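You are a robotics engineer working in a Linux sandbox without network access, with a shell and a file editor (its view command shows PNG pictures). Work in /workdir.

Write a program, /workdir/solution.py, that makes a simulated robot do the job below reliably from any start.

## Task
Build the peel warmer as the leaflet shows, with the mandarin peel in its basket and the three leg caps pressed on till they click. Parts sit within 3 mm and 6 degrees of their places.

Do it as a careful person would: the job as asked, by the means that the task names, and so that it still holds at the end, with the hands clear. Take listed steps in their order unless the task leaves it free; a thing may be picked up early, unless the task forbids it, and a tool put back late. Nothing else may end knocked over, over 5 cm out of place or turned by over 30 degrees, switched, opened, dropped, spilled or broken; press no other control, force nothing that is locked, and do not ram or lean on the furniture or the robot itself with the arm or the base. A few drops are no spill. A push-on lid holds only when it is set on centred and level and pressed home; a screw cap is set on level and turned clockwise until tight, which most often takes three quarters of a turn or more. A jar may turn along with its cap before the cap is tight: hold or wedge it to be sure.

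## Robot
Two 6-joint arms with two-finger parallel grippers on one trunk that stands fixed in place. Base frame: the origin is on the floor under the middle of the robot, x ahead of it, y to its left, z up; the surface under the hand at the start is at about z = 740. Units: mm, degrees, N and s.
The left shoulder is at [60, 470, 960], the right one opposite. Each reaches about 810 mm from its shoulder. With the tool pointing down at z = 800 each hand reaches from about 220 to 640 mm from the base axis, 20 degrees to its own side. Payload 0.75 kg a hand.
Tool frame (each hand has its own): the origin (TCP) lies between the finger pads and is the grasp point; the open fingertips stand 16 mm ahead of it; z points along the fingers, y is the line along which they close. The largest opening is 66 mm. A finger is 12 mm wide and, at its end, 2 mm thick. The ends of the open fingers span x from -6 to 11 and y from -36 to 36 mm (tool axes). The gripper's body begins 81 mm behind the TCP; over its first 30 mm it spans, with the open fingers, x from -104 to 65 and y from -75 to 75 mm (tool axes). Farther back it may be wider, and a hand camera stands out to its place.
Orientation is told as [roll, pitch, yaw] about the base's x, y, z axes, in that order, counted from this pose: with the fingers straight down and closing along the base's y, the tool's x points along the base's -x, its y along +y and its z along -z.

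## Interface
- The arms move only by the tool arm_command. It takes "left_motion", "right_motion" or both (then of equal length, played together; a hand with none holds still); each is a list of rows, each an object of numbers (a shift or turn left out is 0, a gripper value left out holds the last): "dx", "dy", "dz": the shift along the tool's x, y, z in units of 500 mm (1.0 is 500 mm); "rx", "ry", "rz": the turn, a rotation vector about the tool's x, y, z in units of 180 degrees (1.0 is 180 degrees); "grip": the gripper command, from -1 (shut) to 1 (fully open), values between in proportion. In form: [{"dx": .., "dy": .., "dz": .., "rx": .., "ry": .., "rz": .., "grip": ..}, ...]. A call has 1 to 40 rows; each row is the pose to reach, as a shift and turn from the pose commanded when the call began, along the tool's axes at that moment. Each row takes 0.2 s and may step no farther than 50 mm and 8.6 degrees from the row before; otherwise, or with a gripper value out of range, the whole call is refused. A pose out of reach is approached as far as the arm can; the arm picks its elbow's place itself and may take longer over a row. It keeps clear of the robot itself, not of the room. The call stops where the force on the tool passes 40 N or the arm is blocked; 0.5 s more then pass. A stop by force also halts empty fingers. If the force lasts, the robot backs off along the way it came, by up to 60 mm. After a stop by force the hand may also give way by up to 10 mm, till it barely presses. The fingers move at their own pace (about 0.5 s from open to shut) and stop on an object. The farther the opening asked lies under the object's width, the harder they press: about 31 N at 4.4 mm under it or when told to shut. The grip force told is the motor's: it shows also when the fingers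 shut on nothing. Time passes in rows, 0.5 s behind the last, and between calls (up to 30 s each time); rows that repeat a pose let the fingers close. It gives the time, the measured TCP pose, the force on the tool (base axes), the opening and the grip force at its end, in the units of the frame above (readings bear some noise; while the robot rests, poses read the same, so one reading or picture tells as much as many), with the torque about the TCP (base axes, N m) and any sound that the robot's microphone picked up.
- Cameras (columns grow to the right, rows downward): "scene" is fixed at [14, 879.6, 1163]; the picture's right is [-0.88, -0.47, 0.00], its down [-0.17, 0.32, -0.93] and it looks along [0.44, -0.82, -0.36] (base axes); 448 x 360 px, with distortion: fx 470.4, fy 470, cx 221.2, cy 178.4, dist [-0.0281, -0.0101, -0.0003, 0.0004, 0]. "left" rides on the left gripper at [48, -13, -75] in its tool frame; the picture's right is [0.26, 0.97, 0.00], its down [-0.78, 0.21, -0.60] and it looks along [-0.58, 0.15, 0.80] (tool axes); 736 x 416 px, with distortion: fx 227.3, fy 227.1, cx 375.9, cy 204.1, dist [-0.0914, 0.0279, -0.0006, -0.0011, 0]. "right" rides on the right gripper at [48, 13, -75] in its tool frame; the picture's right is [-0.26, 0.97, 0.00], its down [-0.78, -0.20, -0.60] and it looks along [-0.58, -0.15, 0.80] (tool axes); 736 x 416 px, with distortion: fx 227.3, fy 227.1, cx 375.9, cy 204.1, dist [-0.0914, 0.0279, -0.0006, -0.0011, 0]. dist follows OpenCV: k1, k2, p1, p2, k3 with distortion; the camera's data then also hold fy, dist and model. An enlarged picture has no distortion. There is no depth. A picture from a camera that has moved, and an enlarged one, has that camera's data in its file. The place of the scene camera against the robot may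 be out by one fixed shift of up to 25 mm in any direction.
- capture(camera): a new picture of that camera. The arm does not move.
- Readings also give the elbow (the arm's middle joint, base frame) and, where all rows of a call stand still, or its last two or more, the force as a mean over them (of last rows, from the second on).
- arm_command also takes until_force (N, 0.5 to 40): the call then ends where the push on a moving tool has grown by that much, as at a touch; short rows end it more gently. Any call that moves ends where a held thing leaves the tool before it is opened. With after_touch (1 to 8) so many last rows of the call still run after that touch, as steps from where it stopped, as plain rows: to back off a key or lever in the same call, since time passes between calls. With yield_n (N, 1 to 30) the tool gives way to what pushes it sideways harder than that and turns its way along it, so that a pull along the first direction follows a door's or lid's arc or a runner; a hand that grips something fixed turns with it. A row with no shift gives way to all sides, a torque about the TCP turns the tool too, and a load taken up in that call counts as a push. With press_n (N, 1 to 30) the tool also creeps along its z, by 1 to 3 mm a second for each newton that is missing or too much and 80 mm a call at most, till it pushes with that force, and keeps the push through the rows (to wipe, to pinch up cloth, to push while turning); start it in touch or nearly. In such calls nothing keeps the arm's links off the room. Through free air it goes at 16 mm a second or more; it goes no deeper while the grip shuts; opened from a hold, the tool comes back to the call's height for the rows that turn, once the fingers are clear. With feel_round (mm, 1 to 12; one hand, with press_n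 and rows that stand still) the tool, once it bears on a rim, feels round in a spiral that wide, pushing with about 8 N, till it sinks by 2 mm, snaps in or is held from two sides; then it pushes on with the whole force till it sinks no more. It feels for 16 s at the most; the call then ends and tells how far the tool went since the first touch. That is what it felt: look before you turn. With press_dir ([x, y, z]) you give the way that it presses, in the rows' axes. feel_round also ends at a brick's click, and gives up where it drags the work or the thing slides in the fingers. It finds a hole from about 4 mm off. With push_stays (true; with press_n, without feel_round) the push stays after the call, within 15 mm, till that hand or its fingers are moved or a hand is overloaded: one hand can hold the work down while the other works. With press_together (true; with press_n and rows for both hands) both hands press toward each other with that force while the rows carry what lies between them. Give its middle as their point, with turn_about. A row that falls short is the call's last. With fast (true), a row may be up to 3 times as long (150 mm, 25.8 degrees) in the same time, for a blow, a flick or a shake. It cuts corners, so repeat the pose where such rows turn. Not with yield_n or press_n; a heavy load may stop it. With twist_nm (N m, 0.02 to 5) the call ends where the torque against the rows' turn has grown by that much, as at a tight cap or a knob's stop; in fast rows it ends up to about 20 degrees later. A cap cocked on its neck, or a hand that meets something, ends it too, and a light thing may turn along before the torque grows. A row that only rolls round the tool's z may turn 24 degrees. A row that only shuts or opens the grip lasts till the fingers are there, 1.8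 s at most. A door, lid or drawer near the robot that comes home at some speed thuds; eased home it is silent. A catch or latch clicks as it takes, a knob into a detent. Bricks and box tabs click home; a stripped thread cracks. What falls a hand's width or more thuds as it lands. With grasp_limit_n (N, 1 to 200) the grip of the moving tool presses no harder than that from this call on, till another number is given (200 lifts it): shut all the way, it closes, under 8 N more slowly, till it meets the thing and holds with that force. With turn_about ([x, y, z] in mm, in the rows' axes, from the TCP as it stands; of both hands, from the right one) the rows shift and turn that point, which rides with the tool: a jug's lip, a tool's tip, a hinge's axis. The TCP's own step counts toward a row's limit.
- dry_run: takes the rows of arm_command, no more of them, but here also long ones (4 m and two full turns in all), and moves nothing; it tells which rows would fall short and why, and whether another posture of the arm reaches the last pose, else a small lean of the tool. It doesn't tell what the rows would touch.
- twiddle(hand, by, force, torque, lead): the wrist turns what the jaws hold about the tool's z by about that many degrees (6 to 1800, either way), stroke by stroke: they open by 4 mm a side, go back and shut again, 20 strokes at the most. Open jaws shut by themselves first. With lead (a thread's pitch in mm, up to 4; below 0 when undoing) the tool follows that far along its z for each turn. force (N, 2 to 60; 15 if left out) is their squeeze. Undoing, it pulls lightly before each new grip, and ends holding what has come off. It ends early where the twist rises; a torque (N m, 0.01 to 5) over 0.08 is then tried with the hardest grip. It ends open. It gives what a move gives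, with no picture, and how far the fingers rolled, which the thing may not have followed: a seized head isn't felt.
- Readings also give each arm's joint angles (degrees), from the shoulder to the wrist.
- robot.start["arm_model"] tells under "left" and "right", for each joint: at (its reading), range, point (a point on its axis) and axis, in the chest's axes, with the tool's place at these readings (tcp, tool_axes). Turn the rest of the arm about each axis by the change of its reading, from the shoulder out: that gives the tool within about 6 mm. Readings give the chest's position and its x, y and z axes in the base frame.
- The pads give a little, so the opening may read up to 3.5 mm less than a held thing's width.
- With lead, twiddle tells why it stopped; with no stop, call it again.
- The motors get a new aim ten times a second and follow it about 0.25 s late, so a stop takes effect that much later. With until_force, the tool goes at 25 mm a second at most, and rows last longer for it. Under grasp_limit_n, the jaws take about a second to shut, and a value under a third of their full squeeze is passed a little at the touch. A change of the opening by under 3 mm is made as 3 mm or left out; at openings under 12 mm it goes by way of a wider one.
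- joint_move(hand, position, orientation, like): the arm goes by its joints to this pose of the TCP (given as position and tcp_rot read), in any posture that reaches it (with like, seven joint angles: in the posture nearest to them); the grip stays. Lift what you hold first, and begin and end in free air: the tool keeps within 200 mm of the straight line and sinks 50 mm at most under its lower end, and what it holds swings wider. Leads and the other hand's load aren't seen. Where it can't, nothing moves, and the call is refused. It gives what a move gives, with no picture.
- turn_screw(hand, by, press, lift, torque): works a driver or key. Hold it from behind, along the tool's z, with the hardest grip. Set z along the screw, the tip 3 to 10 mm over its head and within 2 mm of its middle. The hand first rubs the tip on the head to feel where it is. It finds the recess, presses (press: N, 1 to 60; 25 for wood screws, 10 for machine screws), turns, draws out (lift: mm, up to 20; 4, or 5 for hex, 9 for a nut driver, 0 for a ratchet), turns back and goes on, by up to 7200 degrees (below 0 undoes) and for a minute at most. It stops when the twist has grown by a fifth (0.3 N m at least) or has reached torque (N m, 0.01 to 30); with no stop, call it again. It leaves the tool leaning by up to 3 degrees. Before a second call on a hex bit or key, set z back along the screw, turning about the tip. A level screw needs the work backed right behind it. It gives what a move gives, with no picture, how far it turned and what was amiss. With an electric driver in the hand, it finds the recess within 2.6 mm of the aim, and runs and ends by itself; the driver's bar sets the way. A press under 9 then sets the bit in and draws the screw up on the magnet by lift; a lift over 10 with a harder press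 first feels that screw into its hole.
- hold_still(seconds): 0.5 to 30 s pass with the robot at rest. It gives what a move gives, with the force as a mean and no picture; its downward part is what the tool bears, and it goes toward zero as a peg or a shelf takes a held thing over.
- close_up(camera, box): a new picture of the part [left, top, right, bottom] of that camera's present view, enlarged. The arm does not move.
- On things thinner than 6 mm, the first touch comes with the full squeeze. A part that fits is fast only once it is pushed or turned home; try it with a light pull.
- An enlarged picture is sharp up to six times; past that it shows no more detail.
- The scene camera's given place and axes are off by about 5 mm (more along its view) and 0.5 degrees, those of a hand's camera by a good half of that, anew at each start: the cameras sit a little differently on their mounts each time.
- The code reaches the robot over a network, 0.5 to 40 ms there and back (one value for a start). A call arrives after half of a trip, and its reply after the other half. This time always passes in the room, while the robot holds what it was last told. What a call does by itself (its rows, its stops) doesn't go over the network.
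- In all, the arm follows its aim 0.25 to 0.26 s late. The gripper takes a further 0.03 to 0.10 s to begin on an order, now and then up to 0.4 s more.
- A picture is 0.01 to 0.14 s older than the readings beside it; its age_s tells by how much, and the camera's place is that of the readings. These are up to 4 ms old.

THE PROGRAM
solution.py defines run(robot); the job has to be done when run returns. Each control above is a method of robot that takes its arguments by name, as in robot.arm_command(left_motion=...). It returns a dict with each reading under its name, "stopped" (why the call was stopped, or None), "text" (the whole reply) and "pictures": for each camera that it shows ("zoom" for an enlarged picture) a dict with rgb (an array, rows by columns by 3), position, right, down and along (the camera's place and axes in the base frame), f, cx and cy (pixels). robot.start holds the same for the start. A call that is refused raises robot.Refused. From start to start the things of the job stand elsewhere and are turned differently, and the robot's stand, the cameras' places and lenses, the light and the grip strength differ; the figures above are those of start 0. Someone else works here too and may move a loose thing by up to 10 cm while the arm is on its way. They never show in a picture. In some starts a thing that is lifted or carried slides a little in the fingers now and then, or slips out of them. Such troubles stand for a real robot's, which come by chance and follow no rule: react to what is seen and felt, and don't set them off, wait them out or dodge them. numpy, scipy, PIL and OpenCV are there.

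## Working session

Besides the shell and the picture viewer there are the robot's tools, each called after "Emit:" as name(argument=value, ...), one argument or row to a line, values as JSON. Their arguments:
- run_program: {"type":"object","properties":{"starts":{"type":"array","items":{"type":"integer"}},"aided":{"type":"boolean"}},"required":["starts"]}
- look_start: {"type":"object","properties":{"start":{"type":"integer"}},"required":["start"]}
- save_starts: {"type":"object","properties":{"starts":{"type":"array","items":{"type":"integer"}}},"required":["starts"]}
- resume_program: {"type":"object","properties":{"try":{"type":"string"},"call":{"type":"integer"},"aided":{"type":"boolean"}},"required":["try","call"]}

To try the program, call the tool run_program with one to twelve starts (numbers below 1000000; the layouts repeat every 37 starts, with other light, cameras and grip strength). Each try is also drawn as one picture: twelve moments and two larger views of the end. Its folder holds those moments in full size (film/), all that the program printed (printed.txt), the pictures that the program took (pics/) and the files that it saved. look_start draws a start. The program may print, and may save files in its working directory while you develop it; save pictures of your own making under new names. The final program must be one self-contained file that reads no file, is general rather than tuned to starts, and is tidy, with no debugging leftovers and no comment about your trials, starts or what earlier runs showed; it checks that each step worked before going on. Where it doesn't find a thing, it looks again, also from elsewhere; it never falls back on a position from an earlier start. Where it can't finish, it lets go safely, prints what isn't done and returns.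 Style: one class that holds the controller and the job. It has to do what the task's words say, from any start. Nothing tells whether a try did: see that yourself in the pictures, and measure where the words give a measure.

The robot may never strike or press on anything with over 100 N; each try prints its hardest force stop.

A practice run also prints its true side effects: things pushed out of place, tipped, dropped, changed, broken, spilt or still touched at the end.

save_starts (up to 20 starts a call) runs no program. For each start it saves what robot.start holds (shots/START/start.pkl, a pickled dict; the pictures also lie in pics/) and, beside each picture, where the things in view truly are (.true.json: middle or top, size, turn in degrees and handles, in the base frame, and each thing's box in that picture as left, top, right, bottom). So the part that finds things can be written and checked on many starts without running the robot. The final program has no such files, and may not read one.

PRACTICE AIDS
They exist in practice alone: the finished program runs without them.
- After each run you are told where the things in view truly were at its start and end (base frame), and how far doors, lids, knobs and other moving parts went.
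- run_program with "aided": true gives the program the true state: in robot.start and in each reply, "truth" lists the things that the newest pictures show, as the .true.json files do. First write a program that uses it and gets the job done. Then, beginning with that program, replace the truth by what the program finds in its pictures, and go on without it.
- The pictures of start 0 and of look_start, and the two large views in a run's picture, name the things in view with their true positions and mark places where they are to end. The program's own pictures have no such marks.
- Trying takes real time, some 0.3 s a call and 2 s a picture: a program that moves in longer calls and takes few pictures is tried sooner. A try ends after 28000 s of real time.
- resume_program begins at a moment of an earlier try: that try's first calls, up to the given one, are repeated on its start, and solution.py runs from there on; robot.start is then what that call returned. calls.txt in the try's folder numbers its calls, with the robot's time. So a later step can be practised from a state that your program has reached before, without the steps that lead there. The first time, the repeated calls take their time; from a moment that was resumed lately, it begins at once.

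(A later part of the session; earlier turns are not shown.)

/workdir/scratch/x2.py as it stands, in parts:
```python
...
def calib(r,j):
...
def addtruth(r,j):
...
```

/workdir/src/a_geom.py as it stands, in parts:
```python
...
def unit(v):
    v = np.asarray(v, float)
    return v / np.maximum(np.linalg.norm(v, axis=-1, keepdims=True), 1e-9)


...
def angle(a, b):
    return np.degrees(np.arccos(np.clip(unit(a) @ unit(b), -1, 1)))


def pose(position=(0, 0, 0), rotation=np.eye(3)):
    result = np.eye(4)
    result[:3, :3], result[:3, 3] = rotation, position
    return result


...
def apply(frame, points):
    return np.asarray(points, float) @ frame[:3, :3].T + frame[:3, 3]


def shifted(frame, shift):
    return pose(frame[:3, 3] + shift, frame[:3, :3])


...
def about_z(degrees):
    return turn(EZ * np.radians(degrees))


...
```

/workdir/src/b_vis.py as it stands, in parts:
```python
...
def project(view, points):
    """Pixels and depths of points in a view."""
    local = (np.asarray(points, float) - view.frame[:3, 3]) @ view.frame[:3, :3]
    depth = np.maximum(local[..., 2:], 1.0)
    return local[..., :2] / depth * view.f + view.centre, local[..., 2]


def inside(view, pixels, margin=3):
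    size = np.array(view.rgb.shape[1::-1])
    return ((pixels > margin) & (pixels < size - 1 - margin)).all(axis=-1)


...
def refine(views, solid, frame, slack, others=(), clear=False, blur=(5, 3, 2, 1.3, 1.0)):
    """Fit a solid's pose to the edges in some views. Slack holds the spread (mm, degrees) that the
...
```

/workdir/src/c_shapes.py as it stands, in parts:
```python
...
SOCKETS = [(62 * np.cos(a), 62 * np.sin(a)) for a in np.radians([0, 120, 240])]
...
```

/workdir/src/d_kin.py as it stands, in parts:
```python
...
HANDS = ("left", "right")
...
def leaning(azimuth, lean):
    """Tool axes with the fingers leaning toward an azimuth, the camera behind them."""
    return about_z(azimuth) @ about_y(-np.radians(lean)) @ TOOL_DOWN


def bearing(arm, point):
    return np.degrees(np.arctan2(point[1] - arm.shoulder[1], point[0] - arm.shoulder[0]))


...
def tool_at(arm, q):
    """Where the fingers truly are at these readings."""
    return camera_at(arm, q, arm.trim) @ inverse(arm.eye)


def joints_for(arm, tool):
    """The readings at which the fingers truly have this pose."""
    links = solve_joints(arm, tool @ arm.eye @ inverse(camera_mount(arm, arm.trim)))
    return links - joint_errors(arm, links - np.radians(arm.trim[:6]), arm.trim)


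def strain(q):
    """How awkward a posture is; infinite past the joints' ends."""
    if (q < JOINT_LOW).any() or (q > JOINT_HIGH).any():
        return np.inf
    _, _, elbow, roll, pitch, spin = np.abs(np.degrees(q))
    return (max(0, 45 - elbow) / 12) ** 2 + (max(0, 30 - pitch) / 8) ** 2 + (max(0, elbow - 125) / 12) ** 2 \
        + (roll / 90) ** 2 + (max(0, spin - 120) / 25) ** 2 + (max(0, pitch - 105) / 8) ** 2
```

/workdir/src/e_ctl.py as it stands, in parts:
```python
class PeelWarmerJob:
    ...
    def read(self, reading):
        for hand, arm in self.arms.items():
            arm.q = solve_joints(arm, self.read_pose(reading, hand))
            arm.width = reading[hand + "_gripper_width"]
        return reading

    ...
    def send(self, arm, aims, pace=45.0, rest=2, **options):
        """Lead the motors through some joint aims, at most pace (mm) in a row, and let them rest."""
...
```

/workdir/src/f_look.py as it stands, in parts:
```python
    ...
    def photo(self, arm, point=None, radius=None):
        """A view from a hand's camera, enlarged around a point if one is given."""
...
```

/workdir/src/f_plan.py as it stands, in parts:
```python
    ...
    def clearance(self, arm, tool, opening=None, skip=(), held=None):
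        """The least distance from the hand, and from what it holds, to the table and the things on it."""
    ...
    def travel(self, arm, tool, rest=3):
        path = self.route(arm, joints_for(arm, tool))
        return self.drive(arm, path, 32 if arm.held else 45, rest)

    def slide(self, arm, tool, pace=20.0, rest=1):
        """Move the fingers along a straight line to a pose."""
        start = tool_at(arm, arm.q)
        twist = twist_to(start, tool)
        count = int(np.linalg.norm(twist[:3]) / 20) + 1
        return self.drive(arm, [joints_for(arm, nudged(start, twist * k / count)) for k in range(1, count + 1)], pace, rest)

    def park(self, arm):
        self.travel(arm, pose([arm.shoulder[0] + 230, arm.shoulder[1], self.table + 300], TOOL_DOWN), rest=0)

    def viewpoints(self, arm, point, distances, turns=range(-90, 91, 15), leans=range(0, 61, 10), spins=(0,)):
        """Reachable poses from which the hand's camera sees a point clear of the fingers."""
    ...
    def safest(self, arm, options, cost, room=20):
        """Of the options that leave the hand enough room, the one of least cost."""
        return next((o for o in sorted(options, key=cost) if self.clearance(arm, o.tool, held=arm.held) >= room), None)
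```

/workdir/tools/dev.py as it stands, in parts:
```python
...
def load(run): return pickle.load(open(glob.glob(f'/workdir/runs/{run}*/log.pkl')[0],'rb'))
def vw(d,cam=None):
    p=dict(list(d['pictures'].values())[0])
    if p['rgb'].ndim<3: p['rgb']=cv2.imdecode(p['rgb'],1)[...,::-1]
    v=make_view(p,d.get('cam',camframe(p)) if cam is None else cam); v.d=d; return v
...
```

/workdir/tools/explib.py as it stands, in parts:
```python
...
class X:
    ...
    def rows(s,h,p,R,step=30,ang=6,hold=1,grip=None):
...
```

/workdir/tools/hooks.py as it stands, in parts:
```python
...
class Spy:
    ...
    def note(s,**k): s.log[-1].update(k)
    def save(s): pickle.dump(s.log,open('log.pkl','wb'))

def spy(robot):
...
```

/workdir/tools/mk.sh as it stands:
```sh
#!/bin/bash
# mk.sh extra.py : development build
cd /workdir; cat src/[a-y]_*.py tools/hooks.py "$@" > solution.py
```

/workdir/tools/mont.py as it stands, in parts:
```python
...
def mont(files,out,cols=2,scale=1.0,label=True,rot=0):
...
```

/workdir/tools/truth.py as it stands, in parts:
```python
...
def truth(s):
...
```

```bash
cd /workdir; cat src/e_ctl.py src/f_look.py src/f_plan.py; cat tools/hooks.py tools/dev.py tools/truth.py
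```

```text
class PeelWarmerJob:
    """The arm controller and the job."""

    def __init__(self, robot):
        self.robot = robot
        self.arms = {hand: self.describe_arm(hand) for hand in HANDS}
        self.table = 740.0
        self.sightings = []
        self.back_wall = np.inf
        self.base = Record(kind='base', solid=SHAPES['base'], frame=None)
        self.things = [self.base]
        self.read(robot.start)

    # ---- Arms

    def describe_arm(self, hand):
        start = self.robot.start
        model = start["arm_model"][hand]
        shoulder, elbow, wrist = (np.array(model["point"][k]) for k in (1, 3, 5))
        links = np.linalg.norm([elbow - shoulder, wrist - elbow, model["tcp"] - wrist], axis=1)
        mount = inverse(self.read_pose(start, hand)) @ self.picture_pose(start["pictures"][hand])
        lag = np.radians([[-0.06, -1.2, -0.45, -0.1, -0.2, -0.15], [0.06, 0.35, 0.45, 0.1, 0.1, 0.15]])
        return Record(hand=hand, shoulder=shoulder + start["chest position"], links=links, mount=mount, eye=mount,
                      trim=np.zeros(16), lag=lag, aim=None, opening=66.0, held=None)

    @staticmethod
    def read_pose(reading, hand):
        rotation = Rotation.from_euler("xyz", reading[hand + "_tcp_rot"], degrees=True).as_matrix()
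        return pose(reading[hand + "_position"], rotation @ TOOL_DOWN)

    @staticmethod
    def picture_pose(picture):
        axes = np.array([picture["right"], picture["down"], picture["along"]]).T
        return pose(picture["position"], Rotation.from_matrix(axes).as_matrix())

    def read(self, reading):
        for hand, arm in self.arms.items():
            arm.q = solve_joints(arm, self.read_pose(reading, hand))
            arm.width = reading[hand + "_gripper_width"]
        return reading

    def take_aim(self, arm):
        """Give the motors a known aim at the arm's present place."""
        aim = forward(arm, arm.q + arm.lag.mean(axis=0))
        angles = Rotation.from_matrix(aim[:3, :3] @ TOOL_DOWN).as_euler("xyz", degrees=True)
        self.read(self.robot.joint_move(hand=arm.hand, position=aim[:3, 3].tolist(), orientation=angles.tolist()))
        arm.aim = solve_joints(arm, aim)

    def send(self, arm, aims, pace=45.0, rest=2, **options):
        """Lead the motors through some joint aims, at most pace (mm) in a row, and let them rest."""
        rows, last = [], arm.aim
        for aim in aims:
            count = 1
            while True:
                steps = [last + (aim - last) * k / count for k in range(count + 1)]
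                frames = [forward(arm, q) for q in steps]
                moves = np.array([twist_to(a, b) for a, b in zip(frames, frames[1:])])
                excess = max(np.linalg.norm(moves[:, :3], axis=1).max() / pace,
                             np.degrees(np.linalg.norm(moves[:, 3:], axis=1).max()) / 8,
                             np.degrees(np.abs(aim - last).max()) / count / 12)
                if excess <= 1:
                    break
                count = int(np.ceil(count * excess))
            rows += steps[1:]
            last = aim
        rows += [last] * rest
        while rows:
            origin, batch = inverse(forward(arm, arm.aim)), []
            for q in rows[:40]:
                step = origin @ forward(arm, q)
                if batch and angle_of(step) > 150:
                    break
                values = np.r_[step[:3, 3] / 500, turn_vector(step[:3, :3]) / np.pi, arm.opening / 33 - 1]
                batch.append(dict(zip(("dx", "dy", "dz", "rx", "ry", "rz", "grip"), values.tolist())))
            reply = self.read(self.robot.arm_command(**{arm.hand + "_motion": batch}, **options))
            arm.aim, rows = rows[len(batch) - 1], rows[len(batch):]
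        return reply

    def drive(self, arm, path, pace=45.0, rest=2, learn=True):
        """Bring the readings along a joint path. Each aim leads its joint by the lag that friction causes."""
        aims, last, lead = [], arm.q, np.clip(arm.aim - arm.q, *arm.lag)
        start = arm.q
        for q in path:
            way = np.clip((q - last) / np.radians(0.06), -1, 1)
            lead = lead + np.abs(way) * (np.where(way > 0, arm.lag[1], arm.lag[0]) - lead)
            aims.append(q + lead)
            last = q
        reply = self.send(arm, aims, pace, rest)
        if learn and rest:
            before = path[-2] if len(path) > 1 else start
            for side, sign in enumerate((-1, 1)):
                moved = (sign * (arm.q - before) > np.radians(0.15)) & (sign * way > 0.9)
                arm.lag[side] += 0.4 * moved * np.clip(arm.aim - arm.q - arm.lag[side], -0.015, 0.015)
        return reply

    # ---- Looking

    def photo(self, arm, point=None, radius=None):
        """A view from a hand's camera, enlarged around a point if one is given."""
        if point is None:
            picture = self.robot.capture(camera=arm.hand)["pictures"][arm.hand]
        else:
            box = zoom_box(self.robot.start["pictures"][arm.hand], camera_at(arm, arm.q, arm.trim), point, radius)
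            picture = self.robot.close_up(camera=arm.hand, box=box)["pictures"]["zoom"]
        q = solve_joints(arm, self.picture_pose(picture) @ inverse(arm.mount))
        view = make_view(picture, camera_at(arm, q, arm.trim), finger_hulls(tool_at(arm, q), arm.width))
        view.q = q
        return view

    def adjust(self):
        """Fit both arms' joint offsets, sag and camera mounts, and the table's height, to all sightings of the base."""
        spread = np.r_[np.tile(TRIM_SPREAD, 2), 5.0, 1e3, 1e3, 1e3]
        prior = np.r_[np.zeros(32), 740.0, self.base.frame[:2, 3], heading(self.base.frame)]

        def misfit(x):
            trims, base = dict(left=x[:16], right=x[16:32]), pose([x[33], x[34], x[32]], about_z(x[35]))
            errors = []
            for arm, q, seen in self.sightings:
                frame = camera_at(arm, q, trims[arm.hand]) @ seen
                errors.append(twist_to(nearest_third(base, frame), frame) / SIGHTING_SPREAD)
            errors = np.ravel(errors)
            return np.r_[errors / (1 + (errors / 3) ** 2) ** 0.25, (x - prior) / spread]

        start = np.r_[self.arms["left"].trim, self.arms["right"].trim, self.table, prior[33:]]
        fit = least_squares(misfit, start, x_scale=np.minimum(spread, 5), max_nfev=15)
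        self.arms["left"].trim, self.arms["right"].trim, self.table = fit.x[:16], fit.x[16:32], fit.x[32]
        self.base.frame = pose([fit.x[33], fit.x[34], self.table], about_z(fit.x[35]))
        return fit.fun[:-36].reshape(-1, 6)

    def find_fingers(self, arm):
        """Measure where the camera sits against its own fingers."""
        view = self.photo(arm, apply(tool_at(arm, arm.q), 5 * EZ), 32)
        view.frame, view.fingers = arm.eye, ()
        wire = finger_wire(arm.opening, arm.eye[:3, 3])
        trials = search(view, wire, [pose(depth * EZ) for depth in (-5, 0, 5)], 13, keep=3)
        fit = max((refine([view], wire, trial, (5, 0.5), blur=WIDE_BLUR) for trial in trials), key=lambda f: f.found)
        if fit.found > 0.55:
            arm.eye = inverse(fit.frame) @ arm.eye
        return fit.found > 0.55

    # ---- Paths

    def clearance(self, arm, tool, opening=None, skip=(), held=None):
        """The least distance from the hand, and from what it holds, to the table and the things on it."""
        opening = arm.opening if opening is None else opening
        points = np.concatenate([*both_fingers(FINGER, opening), BODY])
        if held is not None:
            points = np.r_[points, np.c_[apply(held.grip, held.solid.hull), np.zeros(len(held.solid.hull))]]
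        points, margins = apply(tool, points[:, :3]), points[:, 3]
        height = points[:, 2] - self.table
        least = min((height - self.floor(points) - margins).min(),
                    (self.back_wall + 0.6 * height - points[:, 0] - margins).min())
        for thing in self.things:
            if thing.frame is None or thing is held or any(thing is other for other in skip):
                continue
            local = apply(inverse(thing.frame), points)
            rough = np.maximum(np.hypot(local[:, 0], local[:, 1]) - thing.solid.radius, local[:, 2] - thing.solid.height)
            near = rough - margins < min(least, 30)
            if near.any():
                least = min(least, (distance_to(thing.solid, thing.frame, points[near]) - margins[near]).min())
        return min(least, 30.0)

    def floor(self, points):
        return BOARD

    def raised(self, arm, q, height):
        """The posture with the tool at least this high, drawn in toward the shoulder as far as that needs."""
        tool = tool_at(arm, q)
        if tool[2, 3] >= height:
            return q
        tool[2, 3] = height
        inward = unit((arm.shoulder - tool[:3, 3] + 200 * tool[:3, 2]) * [1, 1, 0])
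        for distance in range(0, 200, 10):
            lifted = joints_for(arm, shifted(tool, distance * inward))
            if lifted[2] > min(q[2], np.radians(25)):
                break
        return np.clip(lifted, JOINT_LOW, JOINT_HIGH)

    def route(self, arm, goal):
        """Joint waypoints to a posture: up, across and down, as low as leaves room."""
        def room(q):
            return self.clearance(arm, tool_at(arm, q), held=arm.held)

        def least(a, b):
            count = int(np.abs(b - a).max() / np.radians(4)) + 2
            return min(room(a + (b - a) * k / count) for k in range(1, count))

        wanted, best = min(20, room(arm.q) + 12, room(goal) + 12), (-np.inf, None)
        for height in (0, *self.table + np.arange(60, 380, 40)):
            up, over = self.raised(arm, arm.q, height), self.raised(arm, goal, height)
            if height and up is arm.q and over is goal:
                continue
            gap = least(up, over)
            path = [q for q in (up, over) if q is not arm.q and q is not goal] + [goal]
            if gap >= wanted:
                return path
            best = max(best, (gap, path), key=lambda option: option[0])
        return best[1]

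    def travel(self, arm, tool, rest=3):
        path = self.route(arm, joints_for(arm, tool))
        return self.drive(arm, path, 32 if arm.held else 45, rest)

    def slide(self, arm, tool, pace=20.0, rest=1):
        """Move the fingers along a straight line to a pose."""
        start = tool_at(arm, arm.q)
        twist = twist_to(start, tool)
        count = int(np.linalg.norm(twist[:3]) / 20) + 1
        return self.drive(arm, [joints_for(arm, nudged(start, twist * k / count)) for k in range(1, count + 1)], pace, rest)

    def park(self, arm):
        self.travel(arm, pose([arm.shoulder[0] + 230, arm.shoulder[1], self.table + 300], TOOL_DOWN), rest=0)

    def viewpoints(self, arm, point, distances, turns=range(-90, 91, 15), leans=range(0, 61, 10), spins=(0,)):
        """Reachable poses from which the hand's camera sees a point clear of the fingers."""
        ray = arm.eye[:3, :3] @ unit([0, -0.5, 1])
        for distance, yaw, lean, spin in product(distances, turns, leans, spins):
            rotation = leaning(bearing(arm, point) + yaw, lean) @ about_z(spin)
            tool = pose(point - rotation @ (distance * ray + arm.eye[:3, 3]), rotation)
            q = joints_for(arm, tool)
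            if strain(q) < 8:
                yield Record(tool=tool, q=q, sight=rotation @ ray, distance=distance, strain=strain(q))

    def safest(self, arm, options, cost, room=20):
        """Of the options that leave the hand enough room, the one of least cost."""
        return next((o for o in sorted(options, key=cost) if self.clearance(arm, o.tool, held=arm.held) >= room), None)


import pickle, time, io
class Spy:
    """development only: logs every call"""
    def __init__(s,robot): s._r=robot; s.log=[]; s.start=robot.start; s.Refused=robot.Refused; s.tag=''; s.job=None
    def __getattr__(s,n):
        f=getattr(s._r,n)
        def g(**k):
            r=f(**k)
            d={a:b for a,b in r.items() if a not in('text','pictures') and not a.startswith('chest')}
            d['pictures']={c:{a:(cv2.imencode('.jpg',b[...,::-1],[1,96,cv2.IMWRITE_JPEG_SAMPLING_FACTOR,cv2.IMWRITE_JPEG_SAMPLING_FACTOR_444])[1] if a=='rgb' else b) for a,b in p.items()} for c,p in r.get('pictures',{}).items()}
            d.update(call=n,args={a:b for a,b in k.items() if 'motion' not in a},tag=s.tag); s.log.append(d); s.last=r
            return r
        return g
    def note(s,**k): s.log[-1].update(k)
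    def save(s): pickle.dump(s.log,open('log.pkl','wb'))

def spy(robot):
    r=Spy(robot); j=PeelWarmerJob(r); photo,send=j.photo,j.send
    def ph(arm,*a,**k):
        v=photo(arm,*a,**k); r.note(h=arm.hand,cam=v.frame.copy(),tool=tool_at(arm,v.q),q=v.q,op=arm.width,table=j.table,
            things=[(t.kind,None if t.frame is None else t.frame.copy()) for t in j.things],held=arm.held and (arm.held.kind,arm.held.grip.copy())); return v
    def se(arm,*a,**k):
        q0=arm.q; o=send(arm,*a,**k); r.note(h=arm.hand,aim=arm.aim,q=arm.q,q0=q0,tool=tool_at(arm,arm.q),lag=arm.lag.copy(),goal=getattr(arm,'goal',None)); return o
    j.photo,j.send=ph,se
    return r,j
import sys,pickle,time,glob,os
sys.path.insert(0,'/workdir/tools')
from mont import mont
for f in ('a_geom','b_vis','c_shapes','d_grip','d_kin'):
    if os.path.exists(f'/workdir/src/{f}.py'): exec(open(f'/workdir/src/{f}.py').read())
np.set_printoptions(precision=2,suppress=True,linewidth=200)
def camframe(p):
    return pose(p['position'],Rotation.from_matrix(np.array([p['right'],p['down'],p['along']]).T).as_matrix())
def draw(view,items,scale=1,others=()):
    im=cv2.resize(view.rgb,None,fx=scale,fy=scale,interpolation=cv2.INTER_CUBIC)
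    for it in items:
        s,T=it[:2]; col=it[2] if len(it)>2 else (0,255,0)
        sc=view.f/np.linalg.norm(T[:3,3]-view.frame[:3,3])
        P,_,w=visible_edges(view,s,T,5/sc/scale,others,len(it)>3 and it[3])
        for (u,v),k in zip((project(view,apply(T,P))[0]+.5)*scale-.5,w):
            cv2.circle(im,(int(u*16),int(v*16)),10,col if k==1 else (255,255,0),-1,cv2.LINE_AA,4)
    return im
def hough(fits,places,rr,zz,step=0.1,nphi=72,power=1.0):
    R,Z=np.meshgrid(np.arange(*rr,step),np.arange(*zz,step)[::-1]); acc=np.zeros(R.shape); cnt=np.zeros(R.shape)+1e-9
    for v,T in fits:
        gx,gy=(cv2.Sobel(v.tone,cv2.CV_32F,*d,scale=.25) for d in((1,0),(0,1)))
        G=np.dstack([(gx*gx).sum(2),(gx*gy).sum(2),(gy*gy).sum(2)])
        for ox,oy in places:
            for ph in np.linspace(0,2*np.pi,nphi,endpoint=False)+np.random.rand():
                o=np.array([np.cos(ph),np.sin(ph),0]); P=apply(T,R[...,None]*o+Z[...,None]*EZ+[ox,oy,0])
                px=project(v,P)[0]; t=T[:3,:3]@np.array([-o[1],o[0],0])
                a=unit(project(v,P[::10,::10].reshape(-1,3).mean(0)+.1*t)[0]-project(v,P[::10,::10].reshape(-1,3).mean(0))[0]); n=np.array([a[1],-a[0]])
                g=sample(G,px); s=g[...,0]*n[0]**2+2*g[...,1]*n[0]*n[1]+g[...,2]*n[1]**2; tot=g[...,0]+g[...,2]+1e-9
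                m=inside(v,px); s=np.maximum(s,0); acc+=m*(s/tot)**3*np.minimum(np.sqrt(s),.25)**power; cnt+=m
    return acc/cnt,rr,zz,step
def hshow(H,zoom=2,prof=None):
    A,rr,zz,step=H; A=(A-A.min())/(np.percentile(A,99.9)-A.min()); im=cv2.applyColorMap((np.clip(A,0,1)**.8*255).astype(np.uint8),cv2.COLORMAP_INFERNO)[...,::-1]
    im=np.ascontiguousarray(cv2.resize(im,None,fx=zoom,fy=zoom)); k=zoom/step; X=lambda r:int((r-rr[0])*k+zoom/2); Y=lambda z:int((zz[1]-step-z)*k+zoom/2)
    for r in range(int(np.ceil(rr[0])),int(rr[1])+1):
        cv2.line(im,(X(r),0),(X(r),8 if r%5 else 16),(255,255,255),1)
        if r%5==0: cv2.putText(im,str(r),(X(r)+2,26),0,.4,(255,255,255),1)
    for z in range(int(np.ceil(zz[0])),int(zz[1])+1):
        cv2.line(im,(0,Y(z)),(8 if z%5 else 16,Y(z)),(255,255,255),1)
        if z%5==0: cv2.putText(im,str(z),(18,Y(z)+4),0,.4,(255,255,255),1)
    if prof is not None: cv2.polylines(im,[np.array([(X(p[0]),Y(p[1])) for p in prof])],True,(0,255,0),1)
    return im
def hpeaks(H,n=8):
    from scipy.ndimage import maximum_filter
    A,rr,zz,step=H; m=(A==maximum_filter(A,int(.7/step)|1)); i,j=np.nonzero(m); o=np.argsort(-A[i,j])[:n]
    return [(round(rr[0]+j[k]*step,1),round(zz[1]-step-i[k]*step,1),int(100*A[i[k],j[k]]/A.max())) for k in o]
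def fitgeom(make,x0,data,sig=None,iters=4,clear=False,others=lambda T:(),blur=(2,1.3,1)):
    """jointly refine outline numbers x and the poses in data=[(view,T)]"""
    x=np.array(x0,float); data=[list(d) for d in data]; n=len(x); sig=np.full(n,1.0) if sig is None else np.array(sig,float)
    from scipy.spatial import cKDTree
    for it in range(iters):
        S=make(x); H=np.diag(1/sig**2); g=(np.array(x0)-x)/sig**2; fs=[]
        SS=[make(x+0.05*np.eye(n)[k]) for k in range(n)]
        for d in data:
            v=d[0]; r=refine([v],S,d[1],(10,10),others(d[1]),clear,blur=blur); T=d[1]=r.frame; fs.append(r.found)
            sc=v.f/np.linalg.norm(T[:3,3]-v.frame[:3,3]); P,t,w=visible_edges(v,S,T,5/sc,others(T),clear); W=apply(T,P)
            px,nr=edge_normals(v,W,t@T[:3,:3].T); off,st=edge_peaks(v,px,nr,7); s=2.0 if it<iters/2 else 1.2
            m=st*np.exp(-.5*(off/s)**2); tot=m.sum(1); tr=w*tot/(tot+.25)/(4*s)**2; gap=(m*off).sum(1)/(tot+1e-9)
            A=twist_rows(v,W,T[:3,3],nr); B=np.zeros((len(P),n))
            P0,t0,_=outline(S,T,v.frame[:3,3],5/sc,clear)
            for k in range(n):
                Pk,tk,_=outline(SS[k],T,v.frame[:3,3],5/sc,clear); dd,j=cKDTree(Pk).query(P,k=1)
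                Q=Pk[j]+tk[j]*((P-Pk[j])*tk[j]).sum(1)[:,None]
                rad=np.linalg.norm(Q-P,axis=1)
                e=((project(v,apply(T,Q))[0]-px)*nr).sum(1)/0.05
                B[:,k]=np.where((np.abs(e)<2.5*sc)&(rad<.6),e,0)
            AA=A.T@(A*tr[:,None])+np.diag([1e-2]*3+[10]*3); AB=A.T@(B*tr[:,None]); Ai=np.linalg.inv(AA)
            H+=B.T@(B*tr[:,None])-AB.T@Ai@AB; g+=B.T@(tr*gap)-AB.T@Ai@(A.T@(tr*gap))
        x+=np.clip(np.linalg.solve(H,g)*1.3,-.6,.6)
    print('found',np.round(fs,2)); print('x',x); print('sd',np.sqrt(np.diag(np.linalg.inv(H))))
    return x,data

def load(run): return pickle.load(open(glob.glob(f'/workdir/runs/{run}*/log.pkl')[0],'rb'))
def vw(d,cam=None):
    p=dict(list(d['pictures'].values())[0])
    if p['rgb'].ndim<3: p['rgb']=cv2.imdecode(p['rgb'],1)[...,::-1]
    v=make_view(p,d.get('cam',camframe(p)) if cam is None else cam); v.d=d; return v
def line(im,v,P,col=(0,255,0),s=1):
    p=(project(v,np.array(P,float))[0]+.5)*s-.5
    cv2.polylines(im,[np.round(p*16).astype(np.int32)],False,col,1,cv2.LINE_AA,4)
def rect(v,T,U,V,ur,vr,px=4,grid=10,o=(0,0,0),gam=.6):
    """rectify onto plane through o spanned by U,V in frame T; V grows upward"""
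    u,w=np.meshgrid(np.arange(*ur,1/px),np.arange(*vr,1/px)[::-1])
    P=apply(T,u[...,None]*U+w[...,None]*V+o); p=project(v,P)[0].astype(np.float32)
    im=cv2.remap(v.rgb,p[...,0],p[...,1],cv2.INTER_CUBIC); im=np.ascontiguousarray((255*(im/255)**gam).astype(np.uint8)); ov=im.copy()
    for a in range(int(np.ceil(ur[0]/grid))*grid,int(ur[1])+1,grid):
        x=int(round((a-ur[0])*px)); cv2.line(ov,(x,0),(x,9999),(255,0,0) if a==0 else (0,255,255),1)
    for a in range(int(np.ceil(vr[0]/grid))*grid,int(vr[1])+1,grid):
        y=int(round((vr[1]-a)*px-1)); cv2.line(ov,(0,y),(9999,y),(255,0,0) if a==0 else (0,255,255),1)
    im=cv2.addWeighted(im,.7,ov,.3,0)
    for a in range(int(np.ceil(ur[0]/grid/2))*grid*2,int(ur[1])+1,grid*2): cv2.putText(im,str(a),(int((a-ur[0])*px)-8,10),0,.36,(255,255,0),1)
    for a in range(int(np.ceil(vr[0]/grid))*grid,int(vr[1])+1,grid): cv2.putText(im,str(a),(0,int((vr[1]-a)*px)+3),0,.36,(255,255,0),1)
    return im
def fitprof(expr,vals,data,clear=False,iters=5,sig=.7,**k):
    names=list(vals); make=lambda x:eval('shape('+expr+')',globals(),dict(zip(names,x)))
    import io,contextlib
    with contextlib.redirect_stdout(io.StringIO()) as f: x,data=fitgeom(make,list(vals.values()),data,sig=[sig]*len(names),iters=iters,clear=clear,**k)
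    o=f.getvalue().split('\n'); print(o[0],' '.join(f'{n}={a:.2f}' for n,a in zip(names,x))); print('   ',o[2])
    print('    pose dev',np.array([twist_to(data[0][1],T)[:3] for v,T in data]).std(0),[round(angle(T[:3,2],EZ),1) for v,T in data],'z',np.mean([T[2,3] for v,T in data]).round(2))
    return make(x),data
import json,pickle
def truth(s):
    T=[];seen=set()
    for c in ['scene','left','right']:
        for t in json.load(open(f'/workdir/shots/{s}/pics/000_{c}.true.json'))['things']:
            k=(t['name'],tuple(t['centre']))
            if k in seen: continue
            seen.add(k); T.append(t)
    return T
```

```bash
cd /workdir; cat scratch/x2.py scratch/x3.py
```

```text
def locate(v,S,T,reach,yaws=(0,),ks=(0,)):
    eye=v.frame[:3,3]
    c=search(v,S,[shifted(T@pose(rotation=about_z(y)),(T[:3,3]-eye)*k) for k in ks for y in yaws],reach,keep=2)
    return max((refine([v],S,x,(20,10),blur=WIDE_BLUR) for x in c),key=lambda r:r.found)
def calib(r,j):
    t=[t for t in r.start['truth'] if t['name']=='peel warmer base'][0]
    j.base.frame=pose([*t['centre'][:2],740],about_z(t['yaw']+90))
    for h in HANDS:
        a=j.arms[h]; j.take_aim(a); a.opening=40
    for h in HANDS: j.park(j.arms[h])
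    for h in HANDS:
        a=j.arms[h]; done=[]
        for n in range(7):
            c=apply(j.base.frame,[0,0,12])
            O=[o for o in j.viewpoints(a,c,(340,) if n==0 else (230,280,340),range(-40,41,20),range(10,51,10),(-50,0,50)) if o.tool[2,3]>(950 if n<2 else 890) and o.strain<2.5]
            o=j.safest(a,O,lambda o:o.strain+(o.sight[2] if n==0 else -min(np.linalg.norm(np.degrees(o.q-q)*[2,2,1,1,1,.4]) for q in done)/10))
            done.append(o.q); j.travel(a,o.tool); r.tag='cal'
            if n==0: assert j.find_fingers(a); a.opening=0; j.send(a,[a.aim],rest=4)
            v=j.photo(a,c,160 if n==0 else 110)
            f=locate(v,SHAPES['base'],j.base.frame,70 if n==0 else 30,(0,),(-.1,-.05,0,.05,.1) if n==0 else (-.03,0,.03))
            if f.found>.45: j.sightings.append((a,v.q,inverse(v.frame)@f.frame)); e=j.adjust()
            r.note(found=f.found,fit=f.frame)
        j.park(a)
    r.tag=''
    print('cal',np.round(j.base.frame[:3,3],1),round(heading(j.base.frame),1),'rms',np.round(np.sqrt((e**2).mean(0)),1),len(j.sightings))
    for h in HANDS: print(np.round(j.arms[h].trim,1).tolist(),j.arms[h].eye[:3,3].round(1),camera_mount(j.arms[h],j.arms[h].trim)[:3,3].round(1))
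    r.note(trims={h:j.arms[h].trim for h in HANDS},eyes={h:j.arms[h].eye for h in HANDS},sightings=[(a.hand,q,z) for a,q,z in j.sightings])
def addtruth(r,j):
    off=j.base.frame[:3,3]-[*[t for t in r.start['truth'] if t['name']=='peel warmer base'][0]['centre'][:2],740]
    for t in r.start['truth']:
        n=t['name']
        if 'board' in n or 'base' in n or 'leaflet' in n: continue
        R,H=max(t['size'][:2])/2,t['size'][2]
        j.things.append(Record(kind=n,solid=shape((AXIS,[(0,0),(R,0),(R,H),(0,H)])),frame=pose(np.array(t['centre'])-H/2*EZ+off)))
    j.back_wall=j.base.frame[0,3]+110
def see_base(r,j,a,rad=95):
    v=j.photo(a,apply(j.base.frame,[0,0,12]),rad); f=refine([v],j.base.solid,j.base.frame,(10,3),blur=(12,8,5,3,2,1.3,1)); r.note(fit=f.frame,found=f.found); return v,f
def run(robot):
    r,j=spy(robot)
    try:
        calib(r,j); addtruth(r,j); a=j.arms['left']; B=j.base.frame
        P=apply(B,about_z(180)@[48,0,12])
        for lean,az in((12,-45),(40,-45),(25,0)):
            R=leaning(az,lean); T=pose(P,R)@pose([0,0,-16]); a.opening=0; r.tag='touch%d'%lean
            print(lean,round(strain(joints_for(a,T)),1),round(j.clearance(a,shifted(T,[0,0,20])),1))
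            j.travel(a,shifted(T,[0,0,40]))
            for z in(25,15,9): j.slide(a,shifted(T,[0,0,z]))
            see_base(r,j,a); lead=a.aim-a.q
            for z in np.arange(7,-30,-3.):
                j.send(a,[joints_for(a,shifted(T,[0,0,z]))+lead],rest=2); r.note(z=z)
                if z in(-5,-17,-29): see_base(r,j,a)
            j.slide(a,shifted(T,[0,0,40]))
        r.tag='drag'; a.opening=36
        T=pose(apply(B,[*SOCKETS[1],25]),leaning(-30,30))@pose([0,0,-9]); print('boss',strain(joints_for(a,T)),j.clearance(a,T))
        j.travel(a,shifted(T,[0,0,40]))
        for z in(20,8,0): j.slide(a,shifted(T,[0,0,z]))
        a.opening=0; j.send(a,[a.aim],rest=6); see_base(r,j,a)
        for k in range(1,6): j.slide(a,shifted(T,np.array([-22,-2,0])*k),10,2)
        j.photo(a); a.opening=36; j.send(a,[a.aim],rest=4); j.slide(a,shifted(tool_at(a,a.q),[0,0,60])); j.photo(a)
        j.base.frame=shifted(B,[-110,-10,0]); j.park(a)
    finally: r.save()
```

```bash
cd /workdir; python - <<'E'
import re
s=open('src/e_ctl.py').read()
s=s.replace("""            arm.aim, rows = rows[len(batch) - 1], rows[len(batch):]
        return reply
""","""            arm.aim, rows = rows[len(batch) - 1], rows[len(batch):]
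            if reply["stopped"]:
                arm.aim = arm.q
                break
        return reply
""")
open('src/e_ctl.py','w').write(s)
E
cat > scratch/x4.py <<'E'
def see_base(r,j,a,rad=95):
    v=j.photo(a,apply(j.base.frame,[0,0,12]),rad); f=refine([v],j.base.solid,j.base.frame,(10,3),blur=(12,8,5,3,2,1.3,1)); r.note(fit=f.frame,found=f.found); return v,f
def run(robot):
    r,j=spy(robot)
    try:
        calib(r,j); addtruth(r,j); a=j.arms['left']; B=j.base.frame
        r.tag='drag'; a.opening=36
        k=min(range(3),key=lambda k:np.linalg.norm(apply(B,[*SOCKETS[k],25])-a.shoulder))
        T=pose(apply(B,[*SOCKETS[k],25]),leaning(-30,30))@pose([0,0,-9]); print('boss',strain(joints_for(a,T)),j.clearance(a,T))
        j.travel(a,shifted(T,[0,0,40]))
        for z in(20,8,0): j.slide(a,shifted(T,[0,0,z]))
        a.opening=0; o=j.send(a,[a.aim],rest=6); see_base(r,j,a); print(a.width,o['left_ft_force'])
        for k in range(1,8):
            o=j.slide(a,shifted(T,np.array([-22,-2,0])*k),10,2); print(k,tool_at(a,a.q)[:3,3].round(1),o['left_ft_force'],o['stopped'])
        j.photo(a); a.opening=36; j.send(a,[a.aim],rest=4); j.slide(a,shifted(tool_at(a,a.q),[0,0,60])); j.photo(a)
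        j.base.frame=shifted(B,[-154,-14,0]); j.park(a)
    finally: r.save()
E
tools/mk.sh scratch/x2.py scratch/x4.py
```

```text
(no output)
```

Emit:
run_program(
  starts=[22],
  aided=true,
)

```text
start 22: the program ran to its end; ended at 111 s after 56 calls; force stops 0; side effects: none; picture: runs/013_start22/film.png
truly, at the start (base frame, mm): peel warmer base middle [476.0, 3.0, 755.0], turned -90.0 degrees; tealight holder middle [327.0, 430.0, 754.0], turned -78.0 degrees; tealight middle [294.0, 180.0, 755.0], turned -55.0 degrees; glass chimney middle [343.0, 336.0, 774.0], turned -90.0 degrees; brass leg middle [423.0, 166.0, 807.0], turned -90.0 degrees; brass leg middle [488.0, 166.0, 807.0], turned -90.0 degrees; brass leg middle [553.0, 166.0, 807.0], turned -90.0 degrees; pot ring middle [498.0, 326.0, 759.0], turned -90.0 degrees; copper pot middle [510.0, -158.0, 776.0], turned -90.0 degrees; steeping basket middle [616.0, -326.0, 764.0], turned -37.0 degrees; mandarin peel middle [359.0, -402.0, 758.0], turned 21.0 degrees; copper lid middle [407.0, -230.0, 764.0], turned -90.0 degrees; leg cap middle [436.0, -357.0, 757.0], turned 83.0 degrees; leg cap middle [354.0, -99.0, 757.0], turned 41.0 degrees; leg cap middle [291.0, -250.0, 757.0], turned -123.0 degrees; peel warmer parts board middle [443.0, 281.0, 753.0], turned -90.0 degrees
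truly, at the end (base frame, mm): peel warmer base middle [427.0, 26.0, 755.0], turned -63.0 degrees; tealight holder middle [327.0, 430.0, 754.0], turned -78.0 degrees; tealight middle [294.0, 180.0, 755.0], turned -55.0 degrees; glass chimney middle [343.0, 336.0, 774.0], turned -90.0 degrees; brass leg middle [423.0, 166.0, 807.0], turned -90.0 degrees; brass leg middle [488.0, 166.0, 807.0], turned -90.0 degrees; brass leg middle [553.0, 166.0, 807.0], turned -90.0 degrees; pot ring middle [498.0, 326.0, 759.0], turned -90.0 degrees; copper pot middle [510.0, -158.0, 776.0], turned -90.0 degrees; steeping basket middle [616.0, -326.0, 764.0], turned -37.0 degrees; mandarin peel middle [359.0, -402.0, 758.0], turned 21.0 degrees; copper lid middle [407.0, -230.0, 764.0], turned -90.0 degrees; leg cap middle [436.0, -357.0, 757.0], turned 83.0 degrees; leg cap middle [354.0, -99.0, 757.0], turned 41.0 degrees; leg cap middle [291.0, -250.0, 757.0], turned -123.0 degrees; peel warmer parts board middle [443.0, 281.0, 753.0], turned -90.0 degrees
cal [476.1   5.6 740.1] 0.3 rms [0.4 0.7 1.1 1.  0.7 0.5] 14
[-0.4, -0.1, -0.2, 1.2, 0.5, 1.8, 0.0, -0.0, 0.3, 0.2, -0.7, 3.9, -2.0, -0.1, -0.2, -0.1] [ 42.1 -13.  -78. ] [ 45.6 -12.4 -78.2]
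[-0.5, -0.6, 0.8, 2.4, -1.7, 0.7, 0.0, -0.0, -0.3, -0.1, 1.2, -1.0, -0.9, -0.1, 0.1, 0.1] [ 45.4  14.2 -73.3] [ 49.6  14.2 -74.8]
boss 1.0685558798709562 -6.24801643391731
22.9 [-3.3, 2.9, 3.5]
1 [431.8  63.7 773.7] [11.9, -9.5, -4.7] None
2 [413.5  67.5 775.2] [10.4, -6.5, -5.2] None
3 [395.5  68.1 775.9] [12.4, -6.8, -3.6] None
4 [379.6  69.  776.7] [12.9, -5.9, -1.4] None
5 [360.4  71.4 776.9] [10.9, -1.3, -0.1] None
6 [335.9  64.6 772.4] [0.9, -0.8, -0.7] stopped in row 3 (left hand): the held thing left the tool; the commanded pose is now the measured one
7 [287.5  47.2 773. ] [2.3, -7.3, -4.5] None
```

View /workdir/runs/013_start22/film.png

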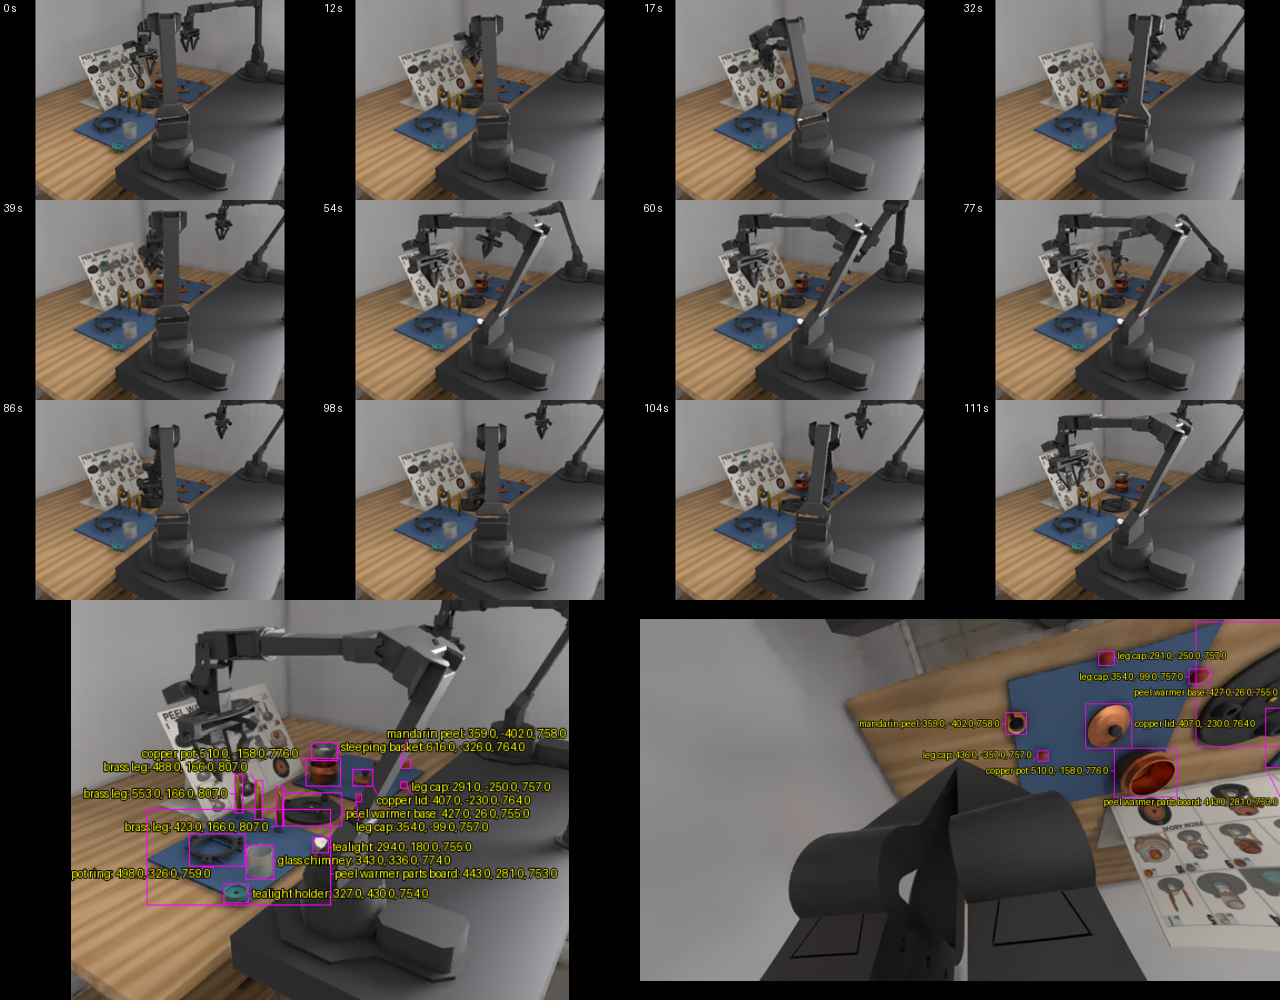

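```bash
cd /workdir; cat > scratch/v2.py <<'E'
exec(open('tools/dev.py').read())
L=load('013')
D=[d for d in L if d['tag']=='drag']
for d in D:
    print(d['call'],d.get('time'),d.get('left_gripper_width'),d.get('left_gripper_force'),d.get('left_ft_force'),d.get('left_torque'),None if 'tool' not in d else d['tool'][:3,3].round(1))
ims=[vw(d).rgb for d in D if d['call'] in('capture','close_up')]
mont(ims,'scratch/a.png',2)
E
cat tools/mont.py; python scratch/v2.py
```

```text
import sys
from PIL import Image, ImageDraw
def mont(files,out,cols=2,scale=1.0,label=True,rot=0):
    ims=[Image.open(f).convert('RGB') if isinstance(f,str) else Image.fromarray(f) for f in files]
    if rot: ims=[i.rotate(rot,expand=True) for i in ims]
    ims=[i.resize((int(i.width*scale),int(i.height*scale)),Image.LANCZOS) for i in ims]
    w=max(i.width for i in ims);h=max(i.height for i in ims)
    rows=(len(ims)+cols-1)//cols
    M=Image.new('RGB',(w*cols,h*rows))
    for k,i in enumerate(ims):
        M.paste(i,((k%cols)*w,(k//cols)*h))
        if label and isinstance(files[k],str): ImageDraw.Draw(M).text(((k%cols)*w+3,(k//cols)*h+3),files[k].split('/')[-1],fill=(255,255,0))
    M.save(out)
if __name__=='__main__':
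    out,cols,scale=sys.argv[1],int(sys.argv[2]),float(sys.argv[3])
    mont(sys.argv[4:],out,cols,scale)
arm_command 85.8 36.0 0.1 [-1.0, -0.4, 1.7] [0.1, -0.01, 0.0] [439.5  62.1 811.5]
arm_command 86.7 36.0 0.1 [-0.7, -0.7, 3.3] [0.15, 0.12, 0.09] [439.9  61.1 792.7]
arm_command 87.6 36.0 0.2 [-0.2, 0.4, 3.4] [0.14, 0.1, 0.13] [439.6  61.3 780.6]
arm_command 88.5 36.0 0.0 [-0.2, -1.3, 2.5] [0.14, -0.02, 0.03] [441.6  60.8 772.9]
arm_command 90.6 22.9 33.3 [-3.3, 2.9, 3.5] [-0.09, -0.16, -0.02] [441.5  61.  772.7]
close_up None None None None None [441.1  61.7 772.4]
arm_command 92.4 22.6 33.5 [11.9, -9.5, -4.7] [0.09, -0.02, 0.15] [431.8  63.7 773.7]
arm_command 94.0 21.8 33.4 [10.4, -6.5, -5.2] [-0.16, -0.18, -0.11] [413.5  67.5 775.2]
arm_command 95.9 21.1 33.1 [12.4, -6.8, -3.6] [-0.23, -0.13, 0.11] [395.5  68.1 775.9]
arm_command 98.0 20.9 32.9 [12.9, -5.9, -1.4] [-0.24, -0.1, 0.07] [379.6  69.  776.7]
arm_command 100.1 19.4 32.6 [10.9, -1.3, -0.1] [-0.14, -0.05, -0.05] [360.4  71.4 776.9]
arm_command 101.7 0.0 25.8 [0.9, -0.8, -0.7] [0.09, -0.06, -0.03] [335.9  64.6 772.4]
arm_command 103.8 0.0 25.3 [2.3, -7.3, -4.5] [0.16, 0.01, 0.15] [287.5  47.2 773. ]
capture None None None None None [287.1  47.8 772.6]
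arm_command 105.6 36.0 0.0 [2.5, -4.1, -4.0] [-0.15, 0.04, -0.08] [287.7  48.8 773.1]
arm_command 107.3 36.0 0.0 [-0.3, 1.4, -4.9] [-0.17, -0.04, -0.12] [288.2  45.4 834.9]
capture None None None None None [287.7  46.1 834.7]
arm_command 111.1 36.0 0.2 [4.5, -0.4, 1.9] [0.06, -0.15, 0.01] [ 286.1  470.2 1039.2]
```

```bash
cd /workdir; cat > scratch/an3.py <<'E'
import sys; sys.path.insert(0,'tools')
from truth import truth
import numpy as np
for s in range(37):
    T=truth(s); b=[t for t in T if t['name']=='peel warmer base'][0]; c=np.array(b['centre'])
    bd=[(t['centre'][0]-c[0],t['centre'][1]-c[1],t['yaw']) for t in T if 'board' in t['name']]
    near=[(t['name'][-6:],int(t['centre'][0]-c[0]),int(t['centre'][1]-c[1])) for t in T if 'board' not in t['name'] and t is not b and abs(t['centre'][1]-c[1])-max(t['size'][:2])/2<112]
    far={}
    for t in T:
        if 'board' in t['name'] or t is b or 'leaflet' in t['name']: continue
        side=1 if t['centre'][1]>c[1] else -1
        d=np.hypot(t['centre'][0]-60,t['centre'][1]-470*side)
        far[side]=max(far.get(side,(0,'')),(int(d),t['name'][-6:]))
    print(s,c[:2].astype(int),int(b['yaw']),np.round(bd).astype(int).tolist(),near,far[1],far[-1])
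E
python scratch/an3.py
```

```text
0 [476  67] -89 [[-41, -267, -90]] [] (547, 'ss leg') (577, 'er pot')
1 [500  65] -92 [[-15, -265, -90]] [] (586, 'ss leg') (617, 'er pot')
2 [535 -35] -90 [[-74, 307, -92]] [('n peel', -169, -117)] (597, 'ss leg') (597, 'basket')
3 [454  60] -86 [[26, -275, -92]] [] (592, 'ss leg') (605, 'er pot')
4 [535  15] -90 [[-59, -285, -93]] [('er lid', -168, -141), ('eg cap', -89, -103)] (606, 'ss leg') (573, 'er pot')
5 [485  65] -90 [[-50, -265, -90]] [('holder', -144, 100), ('eg cap', -92, -81)] (547, 'ss leg') (577, 'er pot')
6 [436  24] 92 [[-1, 256, -90]] [('alight', -150, 130), ('n peel', -128, -126), ('er lid', -38, -147)] (572, 'ss leg') (567, 'basket')
7 [448  71] 3 [[-7, -259, -91]] [] (547, 'ss leg') (589, 'er pot')
8 [410 -40] -95 [[-25, -260, -90]] [] (561, 'ss leg') (500, 'basket')
9 [476  11] -83 [[-41, 269, -90]] [('holder', -167, 109)] (572, 'ss leg') (547, 'er pot')
10 [499  71] -90 [[-80, 258, -89]] [('holder', -148, 108)] (535, 'ss leg') (587, 'basket')
11 [497  17] -97 [[-55, -265, -89]] [('holder', -180, 124), ('eg cap', -153, -116)] (564, 'ss leg') (555, 'basket')
12 [482  60] -92 [[-47, 270, -90], [-47, -261, -91]] [('holder', -143, 109)] (547, 'ss leg') (578, 'er pot')
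13 [511 -29] -88 [[-32, 272, -94]] [('er lid', -166, -143)] (627, 'ss leg') (575, 'er pot')
14 [509  15] -87 [[-25, -262, -92]] [('holder', -180, 124)] (615, 'ss leg') (591, 'er pot')
15 [485  13] -94 [[-62, -300, -95]] [('holder', -172, 129)] (572, 'ss leg') (520, 'er pot')
16 [471  11] -91 [[-40, 272, -90]] [('er pot', 49, -160)] (568, 'ss leg') (560, 'er pot')
17 [535 -35] -90 [[-50, -265, -91]] [] (629, 'ss leg') (564, 'er pot')
18 [461  61] -95 [[-31, -289, -93]] [] (538, 'ss leg') (557, 'er pot')
19 [485 -85] -90 [[-50, -265, -90]] [] (634, 'ss leg') (531, 'basket')
20 [547  23] -93 [[-62, 257, -90]] [] (615, 'ss leg') (591, 'er pot')
21 [545  19] 3 [[-60, -269, -90]] [('holder', -148, 130)] (615, 'ss leg') (613, 'basket')
22 [476   3] -90 [[-33, 278, -90]] [('er pot', 34, -161), ('eg cap', -122, -102)] (579, 'ss leg') (574, 'basket')
23 [588 -37] -97 [[-53, -263, -90]] [('eg cap', -178, -91)] (684, 'ss leg') (609, 'er pot')
24 [471  60] -96 [[-33, -264, -89]] [('holder', -167, 117)] (547, 'ss leg') (577, 'er pot')
25 [412  25] 95 [[23, -275, -90]] [] (572, 'ss leg') (565, 'er pot')
26 [466  64] 96 [[15, -281, -93]] [] (592, 'ss leg') (603, 'er pot')
27 [535  15] -90 [[-50, -265, -90]] [('holder', -161, 100), ('er pot', 27, -161), ('eg cap', -144, -119)] (606, 'ss leg') (597, 'er pot')
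28 [508 -24] -90 [[-23, 254, -90]] [] (642, 'ss leg') (619, 'basket')
29 [528 -87] -84 [[-43, -263, -90]] [('eg cap', -150, -89)] (665, 'ss leg') (553, 'er pot')
30 [466  72] 0 [[-26, -259, -91]] [('er pot', 56, -160)] (534, 'ss leg') (599, 'er pot')
31 [492  12] -88 [[-63, 283, -95]] [] (556, 'ss leg') (547, 'er pot')
32 [427  60] -178 [[12, 262, -90]] [] (555, 'ss leg') (576, 'er pot')
33 [478 -34] -98 [[-43, -266, -90]] [('eg cap', -159, -113)] (592, 'ss leg') (545, 'er pot')
34 [552 -28] -92 [[-62, -256, -90]] [] (610, 'ss leg') (576, 'er pot')
35 [525  65] -3 [[-40, -265, -90]] [] (583, 'ss leg') (625, 'basket')
36 [484  16] -89 [[-49, -266, -90]] [('holder', -176, 130), ('n peel', -54, -122)] (576, 'ss leg') (567, 'basket')
```

```bash
cd /workdir; python - <<'E'
s=open('tools/hooks.py').read()
s=s.replace("""        q0=arm.q; o=send(arm,*a,**k); r.note(h=arm.hand,aim=arm.aim,q=arm.q,q0=q0,""","""        q0=arm.q; aim0=arm.aim; o=send(arm,*a,**k); r.note(h=arm.hand,aim=arm.aim,aims=[aim0]+list(a[0]),sendargs=(a[1:],k),q=arm.q,q0=q0,""")
open('tools/hooks.py','w').write(s)
s=open('scratch/x2.py').read()
s=s.replace("""    print('cal',""","""    0 and print('cal',""").replace("    for h in HANDS: print(np.round","    for h in HANDS: 0 and print(np.round")
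open('scratch/x2.py','w').write(s)
E
cat > scratch/x5.py <<'E'
def run(robot):
    r,j=spy(robot)
    try:
        calib(r,j); r.note(base=j.base.frame,table=j.table); 
        tr={}
        for t in r.start['truth']: tr[(t['name'],tuple(t['centre']))]=t
        b=[t for t in r.start['truth'] if t['name']=='peel warmer base'][0]
        off=j.base.frame[:3,3]-[*b['centre'][:2],740]
        j.back_wall=j.base.frame[0,3]+110
        for h,s in(('left',1),('right',-1)):
            a=j.arms[h]
            for n,(x,y,yaw) in enumerate([(440,300,0),(470,220,30),(400,380,-35),(330,100,0)]):
                P=np.array([x,s*y,j.table])
                O=[o for o in j.viewpoints(a,P,(360,400),range(-60,61,15),range(-10,41,10))]
                want=about_z(bearing(a,P)+s*yaw)@unit([.45,0,-1])
                o=j.safest(a,O,lambda o:o.strain+angle(o.sight,want)/5-o.distance/40)
                j.travel(a,o.tool); r.tag='wide'; v=j.photo(a)
                for t in r.last.get('truth',[]): tr[(t['name'],tuple(t['centre']))]=t
                if n<2:
                    for t in list(tr.values()):
                        if 'board' in t['name'] or 'base' in t['name'] or 'leaflet' in t['name'] or (t['centre'][1]-b['centre'][1])*s<0: continue
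                        c=np.array(t['centre'])+off
                        if not inside(v,project(v,c)[0]): continue
                        r.tag='part'; j.photo(a,c,max(t['size'])/2+22); r.note(thing=t)
                r.tag=''
            j.park(a)
        r.note(alltruth=list(tr.values()),off=off)
    finally: r.save()
E
tools/mk.sh scratch/x2.py scratch/x5.py
```

```text
(no output)
```

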